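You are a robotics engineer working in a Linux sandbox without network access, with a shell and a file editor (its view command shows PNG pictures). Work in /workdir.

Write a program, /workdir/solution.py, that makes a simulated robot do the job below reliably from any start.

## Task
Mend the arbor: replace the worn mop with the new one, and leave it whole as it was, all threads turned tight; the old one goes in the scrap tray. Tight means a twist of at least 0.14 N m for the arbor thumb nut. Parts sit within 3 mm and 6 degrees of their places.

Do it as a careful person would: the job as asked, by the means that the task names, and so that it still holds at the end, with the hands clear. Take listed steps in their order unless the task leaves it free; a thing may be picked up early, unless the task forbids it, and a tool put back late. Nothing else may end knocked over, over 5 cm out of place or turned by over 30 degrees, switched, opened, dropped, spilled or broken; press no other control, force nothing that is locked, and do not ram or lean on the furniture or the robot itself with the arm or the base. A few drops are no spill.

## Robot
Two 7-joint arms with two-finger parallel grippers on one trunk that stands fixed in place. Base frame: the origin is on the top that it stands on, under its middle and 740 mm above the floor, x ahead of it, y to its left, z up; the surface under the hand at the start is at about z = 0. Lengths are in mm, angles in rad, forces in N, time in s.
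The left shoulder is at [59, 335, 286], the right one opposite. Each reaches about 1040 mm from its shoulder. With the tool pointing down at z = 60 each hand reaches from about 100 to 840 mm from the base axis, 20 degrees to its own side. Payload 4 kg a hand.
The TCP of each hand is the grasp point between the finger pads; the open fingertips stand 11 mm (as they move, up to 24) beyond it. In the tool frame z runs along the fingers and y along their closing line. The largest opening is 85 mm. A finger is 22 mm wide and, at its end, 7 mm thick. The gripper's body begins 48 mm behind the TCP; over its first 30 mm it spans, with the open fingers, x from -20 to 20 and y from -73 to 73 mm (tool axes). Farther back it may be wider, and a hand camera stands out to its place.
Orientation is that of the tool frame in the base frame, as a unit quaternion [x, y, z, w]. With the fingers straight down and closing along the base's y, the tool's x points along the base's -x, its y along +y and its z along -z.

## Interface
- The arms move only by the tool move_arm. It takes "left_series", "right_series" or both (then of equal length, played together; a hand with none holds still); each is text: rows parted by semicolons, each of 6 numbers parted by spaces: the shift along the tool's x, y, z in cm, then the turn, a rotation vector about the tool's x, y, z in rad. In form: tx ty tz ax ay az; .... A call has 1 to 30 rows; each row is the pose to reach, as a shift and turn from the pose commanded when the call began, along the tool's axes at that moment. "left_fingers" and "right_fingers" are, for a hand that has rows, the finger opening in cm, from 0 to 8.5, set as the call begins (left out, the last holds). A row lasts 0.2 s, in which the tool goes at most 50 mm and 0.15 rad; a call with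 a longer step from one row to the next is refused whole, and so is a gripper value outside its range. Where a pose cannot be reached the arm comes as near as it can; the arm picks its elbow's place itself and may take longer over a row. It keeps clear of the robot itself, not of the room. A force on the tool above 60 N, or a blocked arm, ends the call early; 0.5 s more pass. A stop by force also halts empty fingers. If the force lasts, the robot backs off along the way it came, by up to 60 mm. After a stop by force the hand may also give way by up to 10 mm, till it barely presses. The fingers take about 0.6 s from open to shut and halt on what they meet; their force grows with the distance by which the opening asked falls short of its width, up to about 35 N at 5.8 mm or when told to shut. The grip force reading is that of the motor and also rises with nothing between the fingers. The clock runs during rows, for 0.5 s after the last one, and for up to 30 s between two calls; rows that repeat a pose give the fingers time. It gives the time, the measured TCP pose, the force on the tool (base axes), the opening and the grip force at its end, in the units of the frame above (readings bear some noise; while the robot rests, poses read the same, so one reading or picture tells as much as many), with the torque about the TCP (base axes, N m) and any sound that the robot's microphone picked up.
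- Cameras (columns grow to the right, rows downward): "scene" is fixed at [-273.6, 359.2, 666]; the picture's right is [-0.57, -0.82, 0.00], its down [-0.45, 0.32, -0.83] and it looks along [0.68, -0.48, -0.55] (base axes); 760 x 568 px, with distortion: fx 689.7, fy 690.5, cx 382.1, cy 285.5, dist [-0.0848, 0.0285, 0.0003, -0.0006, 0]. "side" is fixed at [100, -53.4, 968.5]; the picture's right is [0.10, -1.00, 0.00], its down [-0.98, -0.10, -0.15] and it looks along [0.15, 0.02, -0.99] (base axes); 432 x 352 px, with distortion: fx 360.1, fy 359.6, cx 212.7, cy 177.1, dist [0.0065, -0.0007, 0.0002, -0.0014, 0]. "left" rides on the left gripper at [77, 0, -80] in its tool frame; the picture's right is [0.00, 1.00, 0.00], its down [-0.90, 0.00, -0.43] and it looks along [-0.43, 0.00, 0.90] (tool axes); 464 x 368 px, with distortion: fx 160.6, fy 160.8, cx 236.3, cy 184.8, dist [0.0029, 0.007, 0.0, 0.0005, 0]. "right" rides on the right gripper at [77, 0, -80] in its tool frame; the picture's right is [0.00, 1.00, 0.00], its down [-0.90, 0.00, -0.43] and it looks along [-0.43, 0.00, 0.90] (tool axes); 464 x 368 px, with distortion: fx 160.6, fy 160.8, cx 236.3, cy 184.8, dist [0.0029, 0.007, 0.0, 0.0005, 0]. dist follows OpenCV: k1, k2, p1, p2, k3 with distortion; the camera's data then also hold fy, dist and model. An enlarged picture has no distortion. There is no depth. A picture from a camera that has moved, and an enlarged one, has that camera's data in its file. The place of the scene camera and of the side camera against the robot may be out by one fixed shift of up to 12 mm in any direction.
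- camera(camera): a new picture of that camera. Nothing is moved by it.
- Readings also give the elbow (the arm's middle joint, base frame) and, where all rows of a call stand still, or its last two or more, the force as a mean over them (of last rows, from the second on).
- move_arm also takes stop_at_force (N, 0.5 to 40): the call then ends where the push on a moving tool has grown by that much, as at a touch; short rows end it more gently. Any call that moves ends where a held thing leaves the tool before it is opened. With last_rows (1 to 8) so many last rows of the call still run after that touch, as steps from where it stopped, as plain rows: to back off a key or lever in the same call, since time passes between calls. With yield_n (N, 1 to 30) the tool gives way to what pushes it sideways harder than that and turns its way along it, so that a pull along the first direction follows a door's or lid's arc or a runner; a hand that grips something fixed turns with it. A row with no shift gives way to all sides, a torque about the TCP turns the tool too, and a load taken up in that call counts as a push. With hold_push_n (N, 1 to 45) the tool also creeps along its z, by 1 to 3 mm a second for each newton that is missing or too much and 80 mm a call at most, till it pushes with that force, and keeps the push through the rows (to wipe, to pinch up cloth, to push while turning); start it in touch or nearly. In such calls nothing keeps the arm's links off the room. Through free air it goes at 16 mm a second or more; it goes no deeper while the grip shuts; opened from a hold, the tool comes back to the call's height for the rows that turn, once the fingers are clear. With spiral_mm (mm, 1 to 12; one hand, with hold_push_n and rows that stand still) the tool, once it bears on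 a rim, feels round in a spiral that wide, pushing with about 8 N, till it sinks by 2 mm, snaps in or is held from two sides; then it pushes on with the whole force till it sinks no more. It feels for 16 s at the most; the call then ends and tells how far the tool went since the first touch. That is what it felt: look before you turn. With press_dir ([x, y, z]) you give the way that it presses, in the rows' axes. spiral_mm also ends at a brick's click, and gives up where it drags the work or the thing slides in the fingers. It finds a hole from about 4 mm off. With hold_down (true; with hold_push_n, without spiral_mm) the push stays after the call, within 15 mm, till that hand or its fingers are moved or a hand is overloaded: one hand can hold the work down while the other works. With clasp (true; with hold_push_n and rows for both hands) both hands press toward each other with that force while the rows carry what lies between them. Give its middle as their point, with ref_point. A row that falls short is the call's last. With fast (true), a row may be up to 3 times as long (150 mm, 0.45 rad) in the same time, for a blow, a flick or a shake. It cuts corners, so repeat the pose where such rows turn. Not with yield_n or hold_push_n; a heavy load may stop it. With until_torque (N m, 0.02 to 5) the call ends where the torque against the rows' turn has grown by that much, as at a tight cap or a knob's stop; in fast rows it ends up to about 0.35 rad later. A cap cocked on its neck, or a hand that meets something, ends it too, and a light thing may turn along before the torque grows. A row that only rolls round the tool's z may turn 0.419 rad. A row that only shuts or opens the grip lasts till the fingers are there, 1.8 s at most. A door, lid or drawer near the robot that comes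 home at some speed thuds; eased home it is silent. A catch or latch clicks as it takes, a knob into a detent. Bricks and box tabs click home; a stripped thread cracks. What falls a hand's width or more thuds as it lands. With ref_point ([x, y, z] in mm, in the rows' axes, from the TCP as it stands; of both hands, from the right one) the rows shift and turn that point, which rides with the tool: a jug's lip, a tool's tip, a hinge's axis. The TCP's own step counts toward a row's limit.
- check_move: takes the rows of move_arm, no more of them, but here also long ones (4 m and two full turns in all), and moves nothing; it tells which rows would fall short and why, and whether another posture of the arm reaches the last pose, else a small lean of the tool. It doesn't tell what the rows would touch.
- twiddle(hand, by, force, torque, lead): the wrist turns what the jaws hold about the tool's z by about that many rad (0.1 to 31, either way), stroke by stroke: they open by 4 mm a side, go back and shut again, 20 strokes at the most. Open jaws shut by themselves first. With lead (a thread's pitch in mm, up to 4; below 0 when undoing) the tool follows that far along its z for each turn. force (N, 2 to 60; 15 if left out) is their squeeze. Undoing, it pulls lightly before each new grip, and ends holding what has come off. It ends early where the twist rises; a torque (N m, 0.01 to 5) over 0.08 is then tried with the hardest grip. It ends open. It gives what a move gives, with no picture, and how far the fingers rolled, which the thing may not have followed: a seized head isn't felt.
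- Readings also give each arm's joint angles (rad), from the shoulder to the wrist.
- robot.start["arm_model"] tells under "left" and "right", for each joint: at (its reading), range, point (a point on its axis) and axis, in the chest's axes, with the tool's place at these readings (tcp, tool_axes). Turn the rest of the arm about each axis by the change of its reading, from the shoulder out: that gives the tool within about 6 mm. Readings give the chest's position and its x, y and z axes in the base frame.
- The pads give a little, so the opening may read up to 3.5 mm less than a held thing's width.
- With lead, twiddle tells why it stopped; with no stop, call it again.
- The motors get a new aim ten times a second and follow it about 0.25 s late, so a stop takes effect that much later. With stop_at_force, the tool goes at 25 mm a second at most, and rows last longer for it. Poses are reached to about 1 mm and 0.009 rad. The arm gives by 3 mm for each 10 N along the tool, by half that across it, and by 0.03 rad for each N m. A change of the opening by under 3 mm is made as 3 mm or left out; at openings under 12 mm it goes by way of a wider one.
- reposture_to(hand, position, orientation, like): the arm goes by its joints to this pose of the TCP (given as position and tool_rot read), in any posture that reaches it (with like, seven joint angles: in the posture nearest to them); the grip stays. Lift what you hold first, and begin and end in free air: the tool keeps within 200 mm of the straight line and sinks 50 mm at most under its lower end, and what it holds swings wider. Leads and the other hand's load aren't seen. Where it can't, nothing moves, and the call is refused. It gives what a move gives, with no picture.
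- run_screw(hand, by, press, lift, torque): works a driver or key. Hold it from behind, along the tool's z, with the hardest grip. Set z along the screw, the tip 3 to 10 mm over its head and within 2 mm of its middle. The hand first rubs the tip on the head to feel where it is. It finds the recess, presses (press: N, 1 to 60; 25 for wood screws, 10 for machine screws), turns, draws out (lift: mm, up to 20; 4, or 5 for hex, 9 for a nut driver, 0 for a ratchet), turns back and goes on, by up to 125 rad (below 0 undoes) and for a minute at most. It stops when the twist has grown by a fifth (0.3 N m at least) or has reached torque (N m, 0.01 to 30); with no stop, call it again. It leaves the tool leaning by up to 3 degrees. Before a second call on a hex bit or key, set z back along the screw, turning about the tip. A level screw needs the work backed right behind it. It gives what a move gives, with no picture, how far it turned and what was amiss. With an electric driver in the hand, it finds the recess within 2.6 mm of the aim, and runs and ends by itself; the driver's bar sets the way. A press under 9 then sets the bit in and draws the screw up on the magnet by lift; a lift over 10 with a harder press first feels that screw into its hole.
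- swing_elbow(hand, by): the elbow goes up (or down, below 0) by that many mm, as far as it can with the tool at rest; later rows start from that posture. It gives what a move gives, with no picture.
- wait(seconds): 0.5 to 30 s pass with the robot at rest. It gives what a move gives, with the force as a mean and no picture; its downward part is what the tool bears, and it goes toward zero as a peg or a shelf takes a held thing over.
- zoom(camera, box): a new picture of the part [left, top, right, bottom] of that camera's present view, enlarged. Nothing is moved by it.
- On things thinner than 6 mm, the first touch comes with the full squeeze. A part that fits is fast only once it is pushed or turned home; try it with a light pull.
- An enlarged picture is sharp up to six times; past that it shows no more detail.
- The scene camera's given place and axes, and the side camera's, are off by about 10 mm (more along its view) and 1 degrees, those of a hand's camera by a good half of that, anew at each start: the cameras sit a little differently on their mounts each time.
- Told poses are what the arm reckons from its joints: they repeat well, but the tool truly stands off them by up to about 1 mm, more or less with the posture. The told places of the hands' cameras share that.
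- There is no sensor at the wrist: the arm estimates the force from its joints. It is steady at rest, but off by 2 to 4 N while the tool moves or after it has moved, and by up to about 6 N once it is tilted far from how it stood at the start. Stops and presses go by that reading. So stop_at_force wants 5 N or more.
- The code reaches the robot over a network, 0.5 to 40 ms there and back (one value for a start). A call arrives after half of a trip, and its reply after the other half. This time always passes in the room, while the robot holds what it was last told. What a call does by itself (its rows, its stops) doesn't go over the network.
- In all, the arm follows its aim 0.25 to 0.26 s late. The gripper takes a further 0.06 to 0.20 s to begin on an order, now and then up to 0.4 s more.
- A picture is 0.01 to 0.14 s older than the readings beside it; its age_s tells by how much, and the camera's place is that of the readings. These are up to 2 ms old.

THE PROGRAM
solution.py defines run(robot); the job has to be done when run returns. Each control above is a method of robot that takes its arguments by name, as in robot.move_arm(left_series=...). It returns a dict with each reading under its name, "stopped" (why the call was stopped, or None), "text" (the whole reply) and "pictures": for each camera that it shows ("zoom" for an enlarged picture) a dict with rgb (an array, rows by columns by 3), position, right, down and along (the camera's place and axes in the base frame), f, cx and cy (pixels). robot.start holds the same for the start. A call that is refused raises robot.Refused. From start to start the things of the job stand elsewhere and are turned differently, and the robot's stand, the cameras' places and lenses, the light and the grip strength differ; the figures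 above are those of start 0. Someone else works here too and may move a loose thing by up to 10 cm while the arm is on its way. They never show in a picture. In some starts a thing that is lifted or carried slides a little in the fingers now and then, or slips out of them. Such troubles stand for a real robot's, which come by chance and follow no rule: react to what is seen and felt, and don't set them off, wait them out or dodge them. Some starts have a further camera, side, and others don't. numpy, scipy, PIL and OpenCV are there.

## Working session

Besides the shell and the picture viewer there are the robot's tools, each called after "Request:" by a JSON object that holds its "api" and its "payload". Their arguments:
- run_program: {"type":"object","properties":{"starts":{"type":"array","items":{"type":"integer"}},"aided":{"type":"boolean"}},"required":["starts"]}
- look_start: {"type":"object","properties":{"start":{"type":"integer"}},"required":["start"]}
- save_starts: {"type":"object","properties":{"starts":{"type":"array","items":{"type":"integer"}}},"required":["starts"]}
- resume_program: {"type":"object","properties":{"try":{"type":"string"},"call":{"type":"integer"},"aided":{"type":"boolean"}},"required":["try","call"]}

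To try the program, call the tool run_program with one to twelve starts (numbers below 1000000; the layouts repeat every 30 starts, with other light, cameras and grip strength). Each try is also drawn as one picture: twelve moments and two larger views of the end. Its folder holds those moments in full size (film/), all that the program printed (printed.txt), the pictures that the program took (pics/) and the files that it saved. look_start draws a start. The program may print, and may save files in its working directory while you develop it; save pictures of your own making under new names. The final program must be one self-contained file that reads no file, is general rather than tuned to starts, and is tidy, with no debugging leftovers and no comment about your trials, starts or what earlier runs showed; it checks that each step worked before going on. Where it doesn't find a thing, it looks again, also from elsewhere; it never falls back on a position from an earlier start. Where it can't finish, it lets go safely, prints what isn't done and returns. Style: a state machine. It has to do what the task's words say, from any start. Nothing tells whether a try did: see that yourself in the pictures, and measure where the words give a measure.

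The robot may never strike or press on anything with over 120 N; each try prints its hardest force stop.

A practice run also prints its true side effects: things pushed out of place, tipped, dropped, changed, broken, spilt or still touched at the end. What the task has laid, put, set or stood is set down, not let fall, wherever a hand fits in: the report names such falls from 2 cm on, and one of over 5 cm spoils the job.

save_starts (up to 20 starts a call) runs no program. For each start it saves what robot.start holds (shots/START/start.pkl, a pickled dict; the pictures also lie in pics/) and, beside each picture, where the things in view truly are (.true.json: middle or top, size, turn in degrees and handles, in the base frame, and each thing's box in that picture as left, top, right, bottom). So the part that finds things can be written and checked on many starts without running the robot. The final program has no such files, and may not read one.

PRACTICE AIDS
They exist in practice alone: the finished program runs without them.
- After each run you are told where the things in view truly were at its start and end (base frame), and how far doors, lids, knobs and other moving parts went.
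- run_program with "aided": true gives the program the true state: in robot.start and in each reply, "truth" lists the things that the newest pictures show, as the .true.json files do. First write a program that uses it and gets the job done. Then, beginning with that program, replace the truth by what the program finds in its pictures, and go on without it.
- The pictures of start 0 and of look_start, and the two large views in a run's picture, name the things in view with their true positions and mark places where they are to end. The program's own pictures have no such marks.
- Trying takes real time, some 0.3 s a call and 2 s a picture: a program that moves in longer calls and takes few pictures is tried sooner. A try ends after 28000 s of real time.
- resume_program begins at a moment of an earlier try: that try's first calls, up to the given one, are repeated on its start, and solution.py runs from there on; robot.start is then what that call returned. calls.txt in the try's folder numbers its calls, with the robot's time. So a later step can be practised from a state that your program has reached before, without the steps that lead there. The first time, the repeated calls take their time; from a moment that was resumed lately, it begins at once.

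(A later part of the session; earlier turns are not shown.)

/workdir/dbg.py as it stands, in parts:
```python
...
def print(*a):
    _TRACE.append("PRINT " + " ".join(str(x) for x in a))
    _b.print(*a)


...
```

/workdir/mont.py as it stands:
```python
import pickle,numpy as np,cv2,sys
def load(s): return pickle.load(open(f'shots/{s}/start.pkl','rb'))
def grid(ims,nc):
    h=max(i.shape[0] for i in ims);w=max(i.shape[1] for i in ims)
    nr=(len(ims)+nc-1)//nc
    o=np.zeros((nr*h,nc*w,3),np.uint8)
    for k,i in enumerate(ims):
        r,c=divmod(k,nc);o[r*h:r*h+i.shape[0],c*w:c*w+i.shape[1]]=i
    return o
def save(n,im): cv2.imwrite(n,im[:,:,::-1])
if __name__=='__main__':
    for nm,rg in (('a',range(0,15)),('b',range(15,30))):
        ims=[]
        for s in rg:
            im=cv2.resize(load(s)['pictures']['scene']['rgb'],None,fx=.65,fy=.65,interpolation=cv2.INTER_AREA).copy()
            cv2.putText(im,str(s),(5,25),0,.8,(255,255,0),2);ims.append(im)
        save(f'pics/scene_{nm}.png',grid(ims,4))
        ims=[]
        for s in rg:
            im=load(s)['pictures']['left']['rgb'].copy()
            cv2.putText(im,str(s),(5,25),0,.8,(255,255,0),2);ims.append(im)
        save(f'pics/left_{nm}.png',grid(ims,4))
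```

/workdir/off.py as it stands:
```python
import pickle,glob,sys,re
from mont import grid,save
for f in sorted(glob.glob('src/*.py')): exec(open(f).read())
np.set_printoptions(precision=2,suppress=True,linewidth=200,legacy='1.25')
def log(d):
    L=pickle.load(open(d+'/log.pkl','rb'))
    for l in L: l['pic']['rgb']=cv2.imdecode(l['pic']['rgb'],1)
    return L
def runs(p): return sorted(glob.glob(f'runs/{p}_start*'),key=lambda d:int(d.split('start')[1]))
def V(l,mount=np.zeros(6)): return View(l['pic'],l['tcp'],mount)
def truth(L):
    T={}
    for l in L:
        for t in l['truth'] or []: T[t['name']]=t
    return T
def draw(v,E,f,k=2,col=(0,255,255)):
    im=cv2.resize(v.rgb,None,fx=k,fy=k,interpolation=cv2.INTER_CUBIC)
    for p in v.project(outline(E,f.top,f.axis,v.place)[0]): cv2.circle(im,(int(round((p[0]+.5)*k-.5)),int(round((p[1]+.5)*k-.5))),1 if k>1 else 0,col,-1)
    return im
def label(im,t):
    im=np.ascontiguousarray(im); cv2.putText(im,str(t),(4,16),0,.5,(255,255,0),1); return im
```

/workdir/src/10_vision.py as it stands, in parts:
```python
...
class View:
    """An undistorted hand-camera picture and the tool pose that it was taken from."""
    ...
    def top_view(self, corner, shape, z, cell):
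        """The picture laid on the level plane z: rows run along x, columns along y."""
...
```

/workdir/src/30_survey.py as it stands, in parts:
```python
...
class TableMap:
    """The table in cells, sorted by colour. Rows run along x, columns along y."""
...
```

```bash
cd /workdir; grep -v '^  #' runs/014_start0/trace.txt | cut -c1-260 | tail -30; echo; grep -v '^  #' runs/014_start4/trace.txt | cut -c1-260
```

```text
STATE START thumb nut
STATE FIND_ARBOR thumb nut
    NOTE arbor [195.59   1.64  30.  ] ([203.78   1.31 143.  ] [0. 0. 1.] 0.79) ([203.01   0.66 145.41] [-0. -0.  1.] 0.83)
STATE CALIBRATE thumb nut
    NOTE mount [-2.4   5.68  1.96] [-0.41 -0.89  0.37] [202.92   9.37 143.  ] [0.39 0.44 0.39 0.56 0.35 0.25]
STATE LOCATE thumb nut
    NOTE sight thumb nut [202.92   9.37 143.  ] 0.79 ([201.28   7.91 145.2 ] [0. 0. 1.] 0.81) (2.31 71.50)
STATE GRASP thumb nut
    NOTE sight thumb nut [202.66   9.07 142.8 ] 0.69 ([201.81   8.39 143.86] [ 0.   -0.01  1.  ] 0.74) (2.20 64.00)
    NOTE held thumb nut [ 1.06  0.05 10.94] ([ 0.98  0.25 24.94] [ 0.01 -0.01 -1.  ])
STATE UNSCREW thumb nut
STATE LIFT thumb nut
STATE SET_DOWN thumb nut
    NOTE sight thumb nut [150. 120.  14.] 0.78 ([149.24 120.47  17.6 ] [ 0. -0.  1.] 0.79) (2.17 69.00)
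PRINT thumb nut: lost
STATE LOST thumb nut
PRINT not done ['felt wheel', 'worn mop', 'flange', 'collar']

STATE START thumb nut
STATE FIND_ARBOR thumb nut
    NOTE arbor [218.27  62.15  30.  ] ([222.5  64.1 143. ] [0. 0. 1.] 0.52) ([219.22  60.92 156.15] [ 0. -0.  1.] 0.81)
STATE CALIBRATE thumb nut
    NOTE mount [ 2.61 -0.06 13.73] [-0.09 -0.89  0.02] [219.32  61.21 143.  ] [0.36 0.35 0.55 0.48 0.32 0.33]
STATE LOCATE thumb nut
    NOTE sight thumb nut [219.32  61.21 143.  ] 0.77 ([217.91  59.74 145.19] [0. 0. 1.] 0.79) (2.22 77.00)
STATE GRASP thumb nut
    NOTE sight thumb nut [219.19  61.17 143.4 ] 0.69 ([218.62  60.47 143.61] [-0.   -0.01  1.  ] 0.72) (2.14 76.00)
    NOTE held thumb nut [ 0.91 -0.11 11.8 ] ([ 0.8  -0.03 25.79] [ 0.01 -0.01 -1.  ])
STATE UNSCREW thumb nut
STATE LIFT thumb nut
STATE SET_DOWN thumb nut
    NOTE sight thumb nut [342.  42.  14.] 0.74 ([341.55  43.42  16.91] [ 0. -0.  1.] 0.76) (2.08 82.00)
STATE LOCATE collar
    NOTE sight collar [219.09  60.82 128.  ] 0.66 ([219.01  61.12 129.01] [-0. -0.  1.] 0.74) (-0.10 21.00)
STATE GRASP collar
    NOTE sight collar [219.61  62.18 128.1 ] 0.46 ([218.64  61.07 128.34] [ 0.   -0.01  1.  ] 0.62) (0.18 12.00)
    NOTE held collar [ 1.48 -0.14 11.76] ([ 1.42 -0.02 27.76] [ 0.   -0.01 -1.  ])
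STATE LIFT collar
STATE SET_DOWN collar
    NOTE sight collar [342. 120.  16.] 0.85 ([340.1  120.35  17.77] [-0. -0.  1.] 0.91) (-0.04 30.00)
STATE LOCATE flange
    NOTE sight flange [219.49  61.58 112.  ] 0.50 ([217.96  59.94 115.38] [-0.  0.  1.] 0.77) (0.13 89.00)
STATE GRASP flange
    NOTE sight flange [219.71  61.37 112.1 ] 0.51 ([220.24  61.71 110.81] [-0.05 -0.05  1.  ] 0.73) (0.12 72.00)
    NOTE held flange [-0.61 -0.12 19.29] ([-1.17 -0.08 27.27] [ 0.07 -0.01 -1.  ])
STATE LIFT flange
STATE SET_DOWN flange
    NOTE sight flange [378. 180.   8.] 0.79 ([376.44 179.99  10.45] [ 0. -0.  1.] 0.88) (0.04 116.00)
STATE LOCATE worn mop
    NOTE sight worn mop [219.36  61.24 104.  ] 0.47 ([219.18  61.05 105.14] [ 0. -0.  1.] 0.73) (0.44 73.00)
STATE GRASP worn mop
    NOTE sight worn mop [219.19  61.69 104.5 ] 0.36 ([217.87  59.93 106.12] [ 0.02 -0.02  1.  ] 0.59) (0.62 41.00)
    NOTE held worn mop [ 2.18 -0.39  6.38] ([ 2.24 -0.03 20.38] [-0.   -0.03 -1.  ])
STATE LIFT worn mop
STATE SET_DOWN worn mop
    NOTE sight worn mop [ 268.29 -142.96   18.  ] 0.62 ([ 267.15 -143.42   19.84] [-0.  0.  1.] 0.75) (0.34 89.00)
STATE SEARCH new mop
    NOTE sight new mop [297.76 247.73  20.  ] 0.45 ([297.01 247.02  24.66] [-0.02 -0.01  1.  ] 0.76) (0.08 185.50)
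STATE GRASP new mop
    NOTE sight new mop [297.26 247.74  25.3 ] 0.61 ([297.43 247.55  24.09] [-0.02 -0.01  1.  ] 0.76) (0.10 118.50)
    NOTE held new mop [-0.15 -0.19 10.2 ] ([-0.47 -0.13 24.2 ] [ 0.02 -0.   -1.  ])
STATE LIFT new mop
STATE FIT_ON new mop
    NOTE sight felt wheel [219.63  61.47  78.  ] 0.48 ([218.66  60.65  81.11] [ 0. -0.  1.] 0.61) (1.36 124.00)
    NOTE tip [219.2   61.18 140.  ] ([219.25  61.34 140.  ] [0. 0. 1.] 0.77)
    NOTE sight new mop [244.91  85.02 186.3 ] 0.57 ([245.17  85.04 185.05] [-0.02 -0.02  1.  ] 0.72) (0.10 119.00)
    NOTE held new mop [-0.2  -0.18 10.25] ([-0.53 -0.2  24.25] [ 0.02  0.   -1.  ])
    NOTE entered 7.05
    NOTE seated 0.25
STATE CHECK_SEAT new mop
    NOTE sight new mop [219.2   61.18 104.  ] 0.43 ([218.27  60.62 107.45] [ 0. -0.  1.] 0.61) (0.07 176.00)
STATE LOCATE flange
MOVED arbor flange [378.0, 180.0, 4.0] -> [393.0, 139.0, 4.0] tilt 0
MOVED arbor flange [393.0, 139.0, 4.0] -> [405.0, 103.0, 4.0] tilt 0
    NOTE sight flange [378.01 180.01   8.  ] 0.02 ([391.79 187.64   7.92] [-0.    0.23  0.97] 0.02) (-0.08 90.00)
PRINT flange: not where it was
STATE SEARCH flange
PRINT not done ['felt wheel', 'new mop']
```

```bash
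cd /workdir; sed -n '/STATE GRASP thumb/,/STATE LOCATE collar/p' runs/014_start4/trace.txt | cut -c1-250 | awk 'NR<26 || NR>62'; sed -n '/STATE FIT_ON new/,$p' runs/014_start4/trace.txt | cut -c1-250
```

```text
STATE GRASP thumb nut
  #38 t56.4 move  [219.4, 61.1, 185.2] yaw 42.7 lean 0.3 F [1.1, 0.2, -0.7] Mz -0.01 gap 44.3 0.0 j7 2.649   
  #39 t57.7 move {'stop_at_force': 8} [218.9, 60.8, 166.4] yaw 42.7 lean 0.3 F [-0.3, 0.7, -0.1] Mz -0.01 gap 44.3 0.1 j7 2.642   [('nut', [220.0, 61.0, 136.0], -91.0, 0)]
  #40 t59.4 move {'stop_at_force': 7} [219.3, 60.9, 155.1] yaw 42.7 lean 0.3 F [-0.4, -0.4, -0.2] Mz -0.02 gap 44.3 0.1 j7 2.637   [('nut', [220.0, 61.0, 136.0], -91.0, 0)]
  #41 t60.3 move  [219.3, 61.0, 155.3] yaw 42.7 lean 0.3 F [-0.4, -0.5, -0.3] Mz -0.02 gap 44.3 0.0 j7 2.637   [('nut', [220.0, 61.0, 136.0], -91.0, 0)]
  #42 t61.9 grip {'right_fingers': 0.0} [219.2, 61.2, 155.4] yaw 42.8 lean 0.2 F [-1.0, 0.4, -0.2] Mz 0.02 gap 29.2 35.6 j7 2.639   [('nut', [220.0, 61.0, 136.0], -91.0, 0)]
  #43 picture 12 [173, 190, 299, 290]
    NOTE sight thumb nut [219.19  61.17 143.4 ] 0.69 ([218.62  60.47 143.61] [-0.   -0.01  1.  ] 0.72) (2.14 76.00)
    NOTE held thumb nut [ 0.91 -0.11 11.8 ] ([ 0.8  -0.03 25.79] [ 0.01 -0.01 -1.  ])
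STATE UNSCREW thumb nut
  #44 t62.9 grip {'right_fingers': 4.4} [219.2, 61.1, 155.4] yaw 42.8 lean 0.3 F [-0.4, -0.3, -0.4] Mz 0.0 gap 44.3 0.1 j7 2.639   [('nut', [220.0, 61.0, 136.0], -91.0, 0)]
  #45 t69.4 roll  [219.1, 61.1, 154.5] yaw 77.9 lean 0.4 F [1.6, -1.2, -1.9] Mz -0.09 gap 44.3 0.2 j7 -2.19   [('nut', [220.0, 61.0, 136.0], -91.0, 0)]
  #46 t70.3 move  [219.4, 60.7, 155.5] yaw 77.9 lean 0.3 F [1.2, -0.9, -2.0] Mz -0.07 gap 44.3 0.1 j7 -2.183   [('nut', [220.0, 61.0, 136.0], -91.0, 0)]
  #47 t71.4 grip {'right_fingers': 0.0} [219.4, 60.8, 155.5] yaw 77.9 lean 0.3 F [1.3, -0.9, -1.9] Mz -0.08 gap 29.2 35.7 j7 -2.183   [('nut', [220.0, 61.0, 136.0], -91.0, 0)]
  #48 t77.7 roll  [219.0, 60.9, 157.0] yaw 43.3 lean 0.4 F [-0.3, -4.5, 5.0] Mz -0.15 gap 29.2 35.3 j7 2.613   [('nut', [220.0, 61.0, 137.0], -125.0, 0)]
  #49 t78.6 move  [219.0, 60.9, 157.0] yaw 43.1 lean 0.4 F [0.4, -2.3, -1.7] Mz -0.08 gap 29.2 36.2 j7 2.609   [('nut', [220.0, 61.0, 137.0], -125.0, 0)]
  #50 t79.3 move  [219.0, 60.9, 157.0] yaw 43.0 lean 0.4 F [-0.4, -4.0, 4.2] Mz -0.1 gap 29.2 35.7 j7 2.606   [('nut', [220.0, 61.0, 137.0], -125.0, 0)]
  #51 t80.4 grip {'right_fingers': 4.4} [219.0, 61.0, 155.0] yaw 42.9 lean 0.3 F [0.0, -2.0, 1.0] Mz -0.13 gap 44.3 0.0 j7 2.595   [('nut', [220.0, 61.0, 137.0], -125.0, 0)]
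  #52 t86.9 roll  [219.1, 60.6, 155.3] yaw 77.9 lean 0.1 F [1.5, -1.0, 0.3] Mz 0.03 gap 44.3 0.0 j7 -2.185   [('nut', [220.0, 61.0, 137.0], -125.0, 0)]
  #53 t87.8 move  [219.1, 60.6, 155.5] yaw 78.0 lean 0.2 F [1.4, -1.0, 0.2] Mz 0.04 gap 44.3 0.1 j7 -2.183   [('nut', [220.0, 61.0, 137.0], -125.0, 0)]
  #54 t89.0 grip {'right_fingers': 0.0} [219.4, 60.6, 156.6] yaw 77.9 lean 0.2 F [1.4, -0.9, 0.2] Mz 0.04 gap 29.5 35.5 j7 -2.187   [('nut', [220.0, 61.0, 137.0], -125.0, 0)]
  #55 t95.2 roll  [218.8, 60.7, 157.8] yaw 43.3 lean 0.1 F [1.6, -1.1, 5.5] Mz -0.07 gap 29.5 35.8 j7 2.621   [('nut', [220.0, 61.0, 138.0], -159.0, 0)]
  #56 t96.2 move  [218.8, 60.7, 157.8] yaw 43.0 lean 0.1 F [1.6, 0.5, -1.6] Mz -0.02 gap 29.5 36.0 j7 2.615   [('nut', [220.0, 61.0, 138.0], -159.0, 0)]
  #57 t96.8 move  [218.8, 60.7, 157.8] yaw 42.9 lean 0.1 F [0.6, -1.6, 4.3] Mz -0.02 gap 29.5 36.0 j7 2.613   [('nut', [220.0, 61.0, 138.0], -159.0, 0)]
  #58 t98.2 grip {'right_fingers': 4.4} [218.7, 60.6, 157.7] yaw 42.9 lean 0.1 F [0.8, -1.1, 0.4] Mz -0.05 gap 44.6 0.0 j7 2.611   [('nut', [220.0, 61.0, 138.0], -159.0, 0)]
  #96 t194.5 grip {'right_fingers': 0.0} [218.7, 60.9, 162.7] yaw 78.0 lean 0.2 F [1.4, -0.2, 0.1] Mz -0.08 gap 29.5 36.1 j7 -2.213   [('nut', [219.0, 61.0, 143.0], 26.0, 0)]
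  #97 t200.8 roll  [218.5, 60.8, 162.9] yaw 43.3 lean 0.1 F [0.1, -0.8, 1.6] Mz -0.02 gap 29.5 36.0 j7 2.625   [('nut', [220.0, 61.0, 143.0], -9.0, 0)]
  #98 t201.7 move  [219.3, 61.2, 164.6] yaw 43.1 lean 0.1 F [0.1, -1.6, -1.7] Mz 0.01 gap 29.5 35.8 j7 2.623   [('nut', [220.0, 61.0, 145.0], -9.0, 0)]
  #99 t202.4 move  [219.3, 61.4, 162.7] yaw 43.1 lean 0.1 F [0.4, -1.2, 0.2] Mz 0.05 gap 29.5 35.8 j7 2.62   [('nut', [220.0, 61.0, 143.0], -8.0, 0)]
  #100 t203.3 grip {'right_fingers': 4.4} [219.1, 61.0, 162.3] yaw 43.1 lean 0.1 F [0.5, -1.0, -1.7] Mz 0.03 gap 44.3 0.0 j7 2.62   [('nut', [220.0, 61.0, 143.0], -8.0, 0)]
  #101 t209.9 roll  [219.1, 61.2, 162.3] yaw 77.8 lean 0.1 F [1.2, -2.6, -1.1] Mz -0.06 gap 44.3 0.0 j7 -2.215   [('nut', [220.0, 61.0, 143.0], -8.0, 0)]
  #102 t210.8 move  [219.1, 61.2, 162.3] yaw 77.9 lean 0.1 F [1.2, -2.6, -1.0] Mz -0.06 gap 44.3 0.1 j7 -2.213   [('nut', [220.0, 61.0, 143.0], -8.0, 0)]
  #103 t212.2 grip {'right_fingers': 0.0} [219.1, 61.2, 162.3] yaw 77.9 lean 0.1 F [1.2, -2.4, -1.4] Mz -0.08 gap 29.9 35.6 j7 -2.213   [('nut', [219.0, 61.0, 143.0], -8.0, 0)]
  #104 t218.5 roll  [218.9, 61.2, 162.6] yaw 43.2 lean 0.1 F [2.2, 0.0, -1.3] Mz -0.17 gap 29.9 35.5 j7 2.621   [('nut', [219.0, 61.0, 143.0], -42.0, 0)]
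  #105 t219.4 move  [218.8, 61.3, 164.6] yaw 43.1 lean 0.1 F [2.0, 0.4, -3.0] Mz -0.18 gap 29.9 35.6 j7 2.62   [('nut', [219.0, 61.0, 145.0], -43.0, 0)]
  #106 t220.1 move  [218.7, 61.2, 162.7] yaw 43.1 lean 0.1 F [1.6, 0.9, -1.9] Mz -0.14 gap 29.9 35.6 j7 2.618   [('nut', [220.0, 61.0, 143.0], -43.0, 0)]
  #107 t221.4 grip {'right_fingers': 4.4} [218.7, 61.1, 162.6] yaw 43.1 lean 0.1 F [1.5, 0.8, -2.2] Mz -0.14 gap 43.9 0.1 j7 2.618   [('nut', [219.0, 61.0, 143.0], -43.0, 0)]
  #108 t227.9 roll  [218.6, 61.0, 162.2] yaw 77.9 lean 0.2 F [1.5, -0.2, -2.5] Mz 0.01 gap 43.9 0.0 j7 -2.21   [('nut', [219.0, 61.0, 143.0], -43.0, 0)]
  #109 t228.8 move  [219.3, 60.4, 162.2] yaw 78.0 lean 0.2 F [1.4, -0.2, -2.6] Mz 0.0 gap 43.9 0.2 j7 -2.206   [('nut', [219.0, 61.0, 143.0], -43.0, 0)]
  #110 t229.7 grip {'right_fingers': 0.0} [219.2, 60.6, 162.4] yaw 78.0 lean 0.2 F [1.1, -0.5, -2.4] Mz -0.02 gap 29.9 35.6 j7 -2.206   [('nut', [220.0, 61.0, 143.0], -43.0, 0)]
  #111 t236.0 roll  [218.9, 60.7, 162.6] yaw 43.2 lean 0.1 F [-0.1, -0.6, -0.1] Mz -0.13 gap 29.9 35.9 j7 2.616   [('nut', [220.0, 61.0, 143.0], -77.0, 0)]
  #112 t236.9 move  [219.3, 60.6, 165.5] yaw 43.0 lean 0.2 F [0.7, -0.5, 0.0] Mz -0.19 gap 29.9 35.6 j7 2.613   [('nut', [220.0, 61.0, 146.0], -78.0, 0)]
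STATE LIFT thumb nut
  #113 t238.0 move {'stop_at_force': 12} [219.5, 60.8, 174.2] yaw 43.0 lean 0.1 F [0.0, -0.7, -0.7] Mz -0.1 gap 29.9 36.1 j7 2.615   [('nut', [220.0, 61.0, 155.0], -78.0, 0)]
  #114 t238.9 move  [219.1, 60.3, 200.1] yaw 42.9 lean 0.2 F [1.3, -1.4, -0.3] Mz -0.11 gap 29.9 35.7 j7 2.621   [('nut', [220.0, 61.0, 181.0], -78.0, 0)]
STATE SET_DOWN thumb nut
  #115 t242.7 move  [342.3, 42.0, 200.3] yaw -67.8 lean 0.3 F [-0.2, -2.0, -0.8] Mz -0.1 gap 29.9 36.0 j7 1.178   [('nut', [343.0, 41.0, 181.0], 172.0, 0)]
  #116 t246.6 move {'stop_at_force': 12} [341.8, 42.1, 117.3] yaw -67.9 lean 0.1 F [1.0, -0.3, -0.5] Mz -0.07 gap 29.9 36.4 j7 1.204   [('nut', [343.0, 41.0, 98.0], 172.0, 0)]
  #117 t250.3 move {'stop_at_force': 12} [342.0, 42.7, 39.5] yaw -67.9 lean 0.1 F [1.1, 1.3, -0.3] Mz -0.07 gap 29.9 36.3 j7 1.246   [('nut', [343.0, 42.0, 21.0], 171.0, 0)]
  #118 t251.2 move  [341.9, 42.9, 40.0] yaw -67.8 lean 0.1 F [1.0, 1.2, -0.3] Mz -0.07 gap 29.9 35.3 j7 1.246   [('nut', [343.0, 42.0, 21.0], 172.0, 0)]
  #119 t255.4 move {'stop_at_force': 5} [342.0, 42.3, 26.1] yaw -67.8 lean 0.1 F [0.9, 0.5, -0.2] Mz -0.05 gap 29.9 35.5 j7 1.25 STOP stopped in row 18 (right hand): the force on the tool changed by as much as was asked; the commanded pose now   [('n
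  #120 t256.3 grip {'right_fingers': 4.4} [342.0, 42.2, 26.0] yaw -67.8 lean 0.1 F [1.1, 0.7, -0.5] Mz -0.05 gap 43.9 0.0 j7 1.25   [('nut', [343.0, 41.0, 7.0], 172.0, 0)]
  #121 t257.8 move  [341.9, 42.5, 66.7] yaw -67.8 lean 0.3 F [1.5, -0.9, -1.2] Mz -0.09 gap 43.9 0.1 j7 1.223   
  #122 picture 13 [191, 171, 280, 242]
    NOTE sight thumb nut [342.  42.  14.] 0.74 ([341.55  43.42  16.91] [ 0. -0.  1.] 0.76) (2.08 82.00)
STATE LOCATE collar
STATE FIT_ON new mop
  #204 t382.7 move  [244.9, 85.3, 199.7] yaw 43.4 lean 0.1 F [-0.1, 1.5, -0.9] Mz -0.08 gap 54.0 35.3 j7 2.585   [('new', [246.0, 85.0, 182.0], 120.0, 0)]
  #205 t383.6 move  [244.9, 85.0, 195.3] yaw 43.3 lean 0.2 F [0.5, 1.0, 0.5] Mz -0.09 gap 54.0 35.8 j7 2.581   [('new', [246.0, 85.0, 178.0], 120.0, 0)]
  #206 picture 29 [190, 112, 282, 185]
    NOTE sight felt wheel [219.63  61.47  78.  ] 0.48 ([218.66  60.65  81.11] [ 0. -0.  1.] 0.61) (1.36 124.00)
  #207 picture 30 [198, 136, 275, 198]
    NOTE tip [219.2   61.18 140.  ] ([219.25  61.34 140.  ] [0. 0. 1.] 0.77)
  #208 picture 31 [144, 171, 329, 317]
    NOTE sight new mop [244.91  85.02 186.3 ] 0.57 ([245.17  85.04 185.05] [-0.02 -0.02  1.  ] 0.72) (0.10 119.00)
    NOTE held new mop [-0.2  -0.18 10.25] ([-0.53 -0.2  24.25] [ 0.02  0.   -1.  ])
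  #209 t384.5 move  [219.4, 61.3, 179.0] yaw 43.3 lean 0.3 F [1.6, -0.6, 0.5] Mz 0.04 gap 54.0 35.6 j7 2.536   [('new', [220.0, 61.0, 162.0], 120.0, 0)]
  #210 t386.0 move  [219.5, 61.5, 167.5] yaw 42.8 lean 0.1 F [0.4, 0.0, -0.3] Mz -0.01 gap 54.0 35.9 j7 2.522   [('new', [220.0, 61.0, 150.0], 120.0, 0)]
  #211 t388.7 move {'stop_at_force': 6} [219.1, 60.5, 157.2] yaw 42.8 lean 0.1 F [1.1, 0.5, 0.1] Mz 0.01 gap 54.0 35.1 j7 2.513   [('new', [220.0, 61.0, 140.0], 120.0, 0)]
    NOTE entered 7.05
  #212 t391.8 move {'stop_at_force': 10} [218.8, 61.3, 117.5] yaw 42.8 lean 0.1 F [0.4, 0.4, -0.3] Mz -0.05 gap 54.0 35.0 j7 2.498   [('new', [220.0, 61.0, 100.0], 120.0, 0)]
  #213 t394.1 move {'stop_at_force': 7} [219.1, 61.2, 114.5] yaw 42.8 lean 0.1 F [0.2, -0.3, 0.6] Mz -0.12 gap 54.0 35.5 j7 2.494 STOP stopped in row 8 (right hand): the force on the tool changed by as much as was asked; the commanded pose now l  [('
    NOTE seated 0.25
  #214 t395.0 grip {'right_fingers': 7.2} [219.1, 61.1, 114.4] yaw 42.8 lean 0.1 F [0.5, -0.2, -0.2] Mz -0.11 gap 72.0 0.1 j7 2.494   [('new', [220.0, 61.0, 97.0], 120.0, 0)]
  #215 t396.3 move  [218.9, 61.0, 154.3] yaw 42.8 lean 0.1 F [0.0, -0.9, -0.5] Mz -0.08 gap 72.0 0.0 j7 2.517   
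STATE CHECK_SEAT new mop
  #216 t397.2 move  [219.6, 61.1, 185.2] yaw 42.8 lean 0.1 F [1.0, -0.7, -1.3] Mz 0.12 gap 72.0 0.2 j7 2.536   
  #217 picture 32 [183, 148, 290, 232]
    NOTE sight new mop [219.2   61.18 104.  ] 0.43 ([218.27  60.62 107.45] [ 0. -0.  1.] 0.61) (0.07 176.00)
STATE LOCATE flange
  #218 t397.9 move  [219.2, 60.7, 200.0] yaw 42.8 lean 0.1 F [0.3, -0.5, -1.6] Mz 0.09 gap 72.0 0.1 j7 2.543   
  #219 t399.9 move {'right_fingers': 4.8} [377.8, 180.2, 199.5] yaw 0.2 lean 0.3 F [-1.4, -0.7, -0.5] Mz -0.12 gap 47.9 0.0 j7 2.07   
MOVED arbor flange [378.0, 180.0, 4.0] -> [393.0, 139.0, 4.0] tilt 0
  #220 t405.9 move {'stop_at_force': 12, 'right_fingers': 4.8} [378.3, 180.5, 62.9] yaw 0.3 lean 0.3 F [-0.1, -1.2, -1.1] Mz 0.04 gap 47.9 0.0 j7 2.053   
MOVED arbor flange [393.0, 139.0, 4.0] -> [405.0, 103.0, 4.0] tilt 0
  #221 t406.9 move {'right_fingers': 4.8} [378.3, 180.5, 63.0] yaw 0.3 lean 0.3 F [-0.2, -1.3, -1.0] Mz 0.04 gap 47.9 0.0 j7 2.053   
  #222 picture 33 [190, 168, 281, 240]
    NOTE sight flange [378.01 180.01   8.  ] 0.02 ([391.79 187.64   7.92] [-0.    0.23  0.97] 0.02) (-0.08 90.00)
PRINT flange: not where it was
STATE SEARCH flange
  #223 t408.2 move  [378.0, 179.9, 200.5] yaw -0.2 lean 0.3 F [0.7, 0.8, -1.1] Mz -0.04 gap 47.9 0.1 j7 2.073   
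  #224 t409.9 move  [299.6, 29.3, 299.8] yaw -0.2 lean 0.3 F [0.7, 0.0, -1.9] Mz 0.09 gap 47.9 0.1 j7 2.115   
  #225 t410.9 move  [299.8, 29.8, 299.6] yaw -0.2 lean 0.2 F [0.7, -0.1, -2.0] Mz 0.09 gap 47.9 0.0 j7 2.114   
  #226 picture 34 [0, 0, 260, 210]
  #227 picture 35 [204, 0, 464, 210]
  #228 t412.5 move  [379.4, 190.8, 300.0] yaw 0.2 lean 0.4 F [-0.6, -0.4, 0.2] Mz 0.05 gap 47.9 0.1 j7 2.08   
  #229 t413.4 move  [379.5, 190.4, 300.2] yaw 0.2 lean 0.3 F [-0.6, -0.4, 0.1] Mz 0.05 gap 47.9 0.0 j7 2.08   
  #230 picture 36 [0, 0, 260, 210]
  #231 picture 37 [204, 0, 464, 210]
  #232 t415.6 move  [379.0, -120.0, 300.3] yaw -0.2 lean 0.4 F [0.4, -0.7, -0.4] Mz 0.02 gap 47.9 0.0 j7 2.534   
  #233 t416.5 move  [379.6, -120.5, 300.1] yaw -0.2 lean 0.2 F [-0.1, -1.2, -0.5] Mz 0.02 gap 47.9 0.1 j7 2.536   
  #234 picture 38 [0, 0, 260, 210]
  #235 picture 39 [204, 0, 464, 210]
PRINT not done ['felt wheel', 'new mop']
```

```bash
cd /workdir; cat >> off.py <<'E'
def VM(l): return View(l['pic'],l['tcp'],l['mount'])
def note(*a): pass
E
cat > t9.py <<'E'
from off import *
ims=[]
for d,ks in (('runs/014_start4',(34,36,38)),('runs/014_start0',(-2,))):
  L=log(d); T=truth(L)
  for k in ks:
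    vs=[VM(L[k]),VM(L[k+1])]; m=TableMap(vs)
    im=np.zeros(m.SHAPE+(3,))
    for v in vs[::-1]:
        t,s=v.top_view(m.CORNER,m.SHAPE,10,2); im[s]=t[s]
    ims.append(cv2.resize(np.ascontiguousarray(np.clip(im,0,255).astype(np.uint8)[250::-1,500:60:-1]),None,fx=2,fy=2))
    for n,r in (('arbor thumb nut',10),('arbor collar',6),('arbor flange',11),('worn mop',17)):
        c=[t for l in L[k:k+2] for t in l['truth'] if t['name']==n and t['centre'][2]<30]
        if not c: continue
        c=c[0]['centre']; a=np.arange(12)*np.pi/6
        ij=np.round((np.c_[c[0]+r*np.cos(a),c[1]+r*np.sin(a)]-m.CORNER)/2).astype(int)
        print(d,k,n,c,np.median(m.colour[ij[:,0],ij[:,1]],0))
save('pics/a.png',grid(ims,2))
E
python t9.py
```

```text
runs/014_start4 34 arbor thumb nut [343.0, 41.0, 7.0] [ 0.48 -1.86 -0.1 ]
runs/014_start4 34 arbor collar [341.0, 120.0, 8.0] [ 0.08  0.07 -1.28]
runs/014_start4 34 arbor flange [405.0, 103.0, 4.0] [0.21 0.07 0.16]
runs/014_start4 34 worn mop [268.0, -144.0, 11.0] [ 0.37 -0.07 -0.13]
runs/014_start4 36 arbor thumb nut [343.0, 41.0, 7.0] [ 0.45 -1.41  0.05]
runs/014_start4 36 arbor collar [341.0, 120.0, 8.0] [ 0.1   0.13 -0.94]
runs/014_start4 36 arbor flange [405.0, 103.0, 4.0] [0.21 0.09 0.1 ]
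runs/014_start4 36 worn mop [268.0, -144.0, 11.0] [ 0.33 -0.03 -0.15]
runs/014_start4 38 arbor thumb nut [343.0, 41.0, 7.0] [ 0.48 -1.72 -0.02]
runs/014_start4 38 arbor collar [341.0, 120.0, 8.0] [ 0.08  0.06 -1.77]
runs/014_start4 38 arbor flange [405.0, 103.0, 4.0] [0.24 0.06 0.1 ]
runs/014_start4 38 worn mop [268.0, -144.0, 11.0] [ 0.37 -0.07 -0.09]
```

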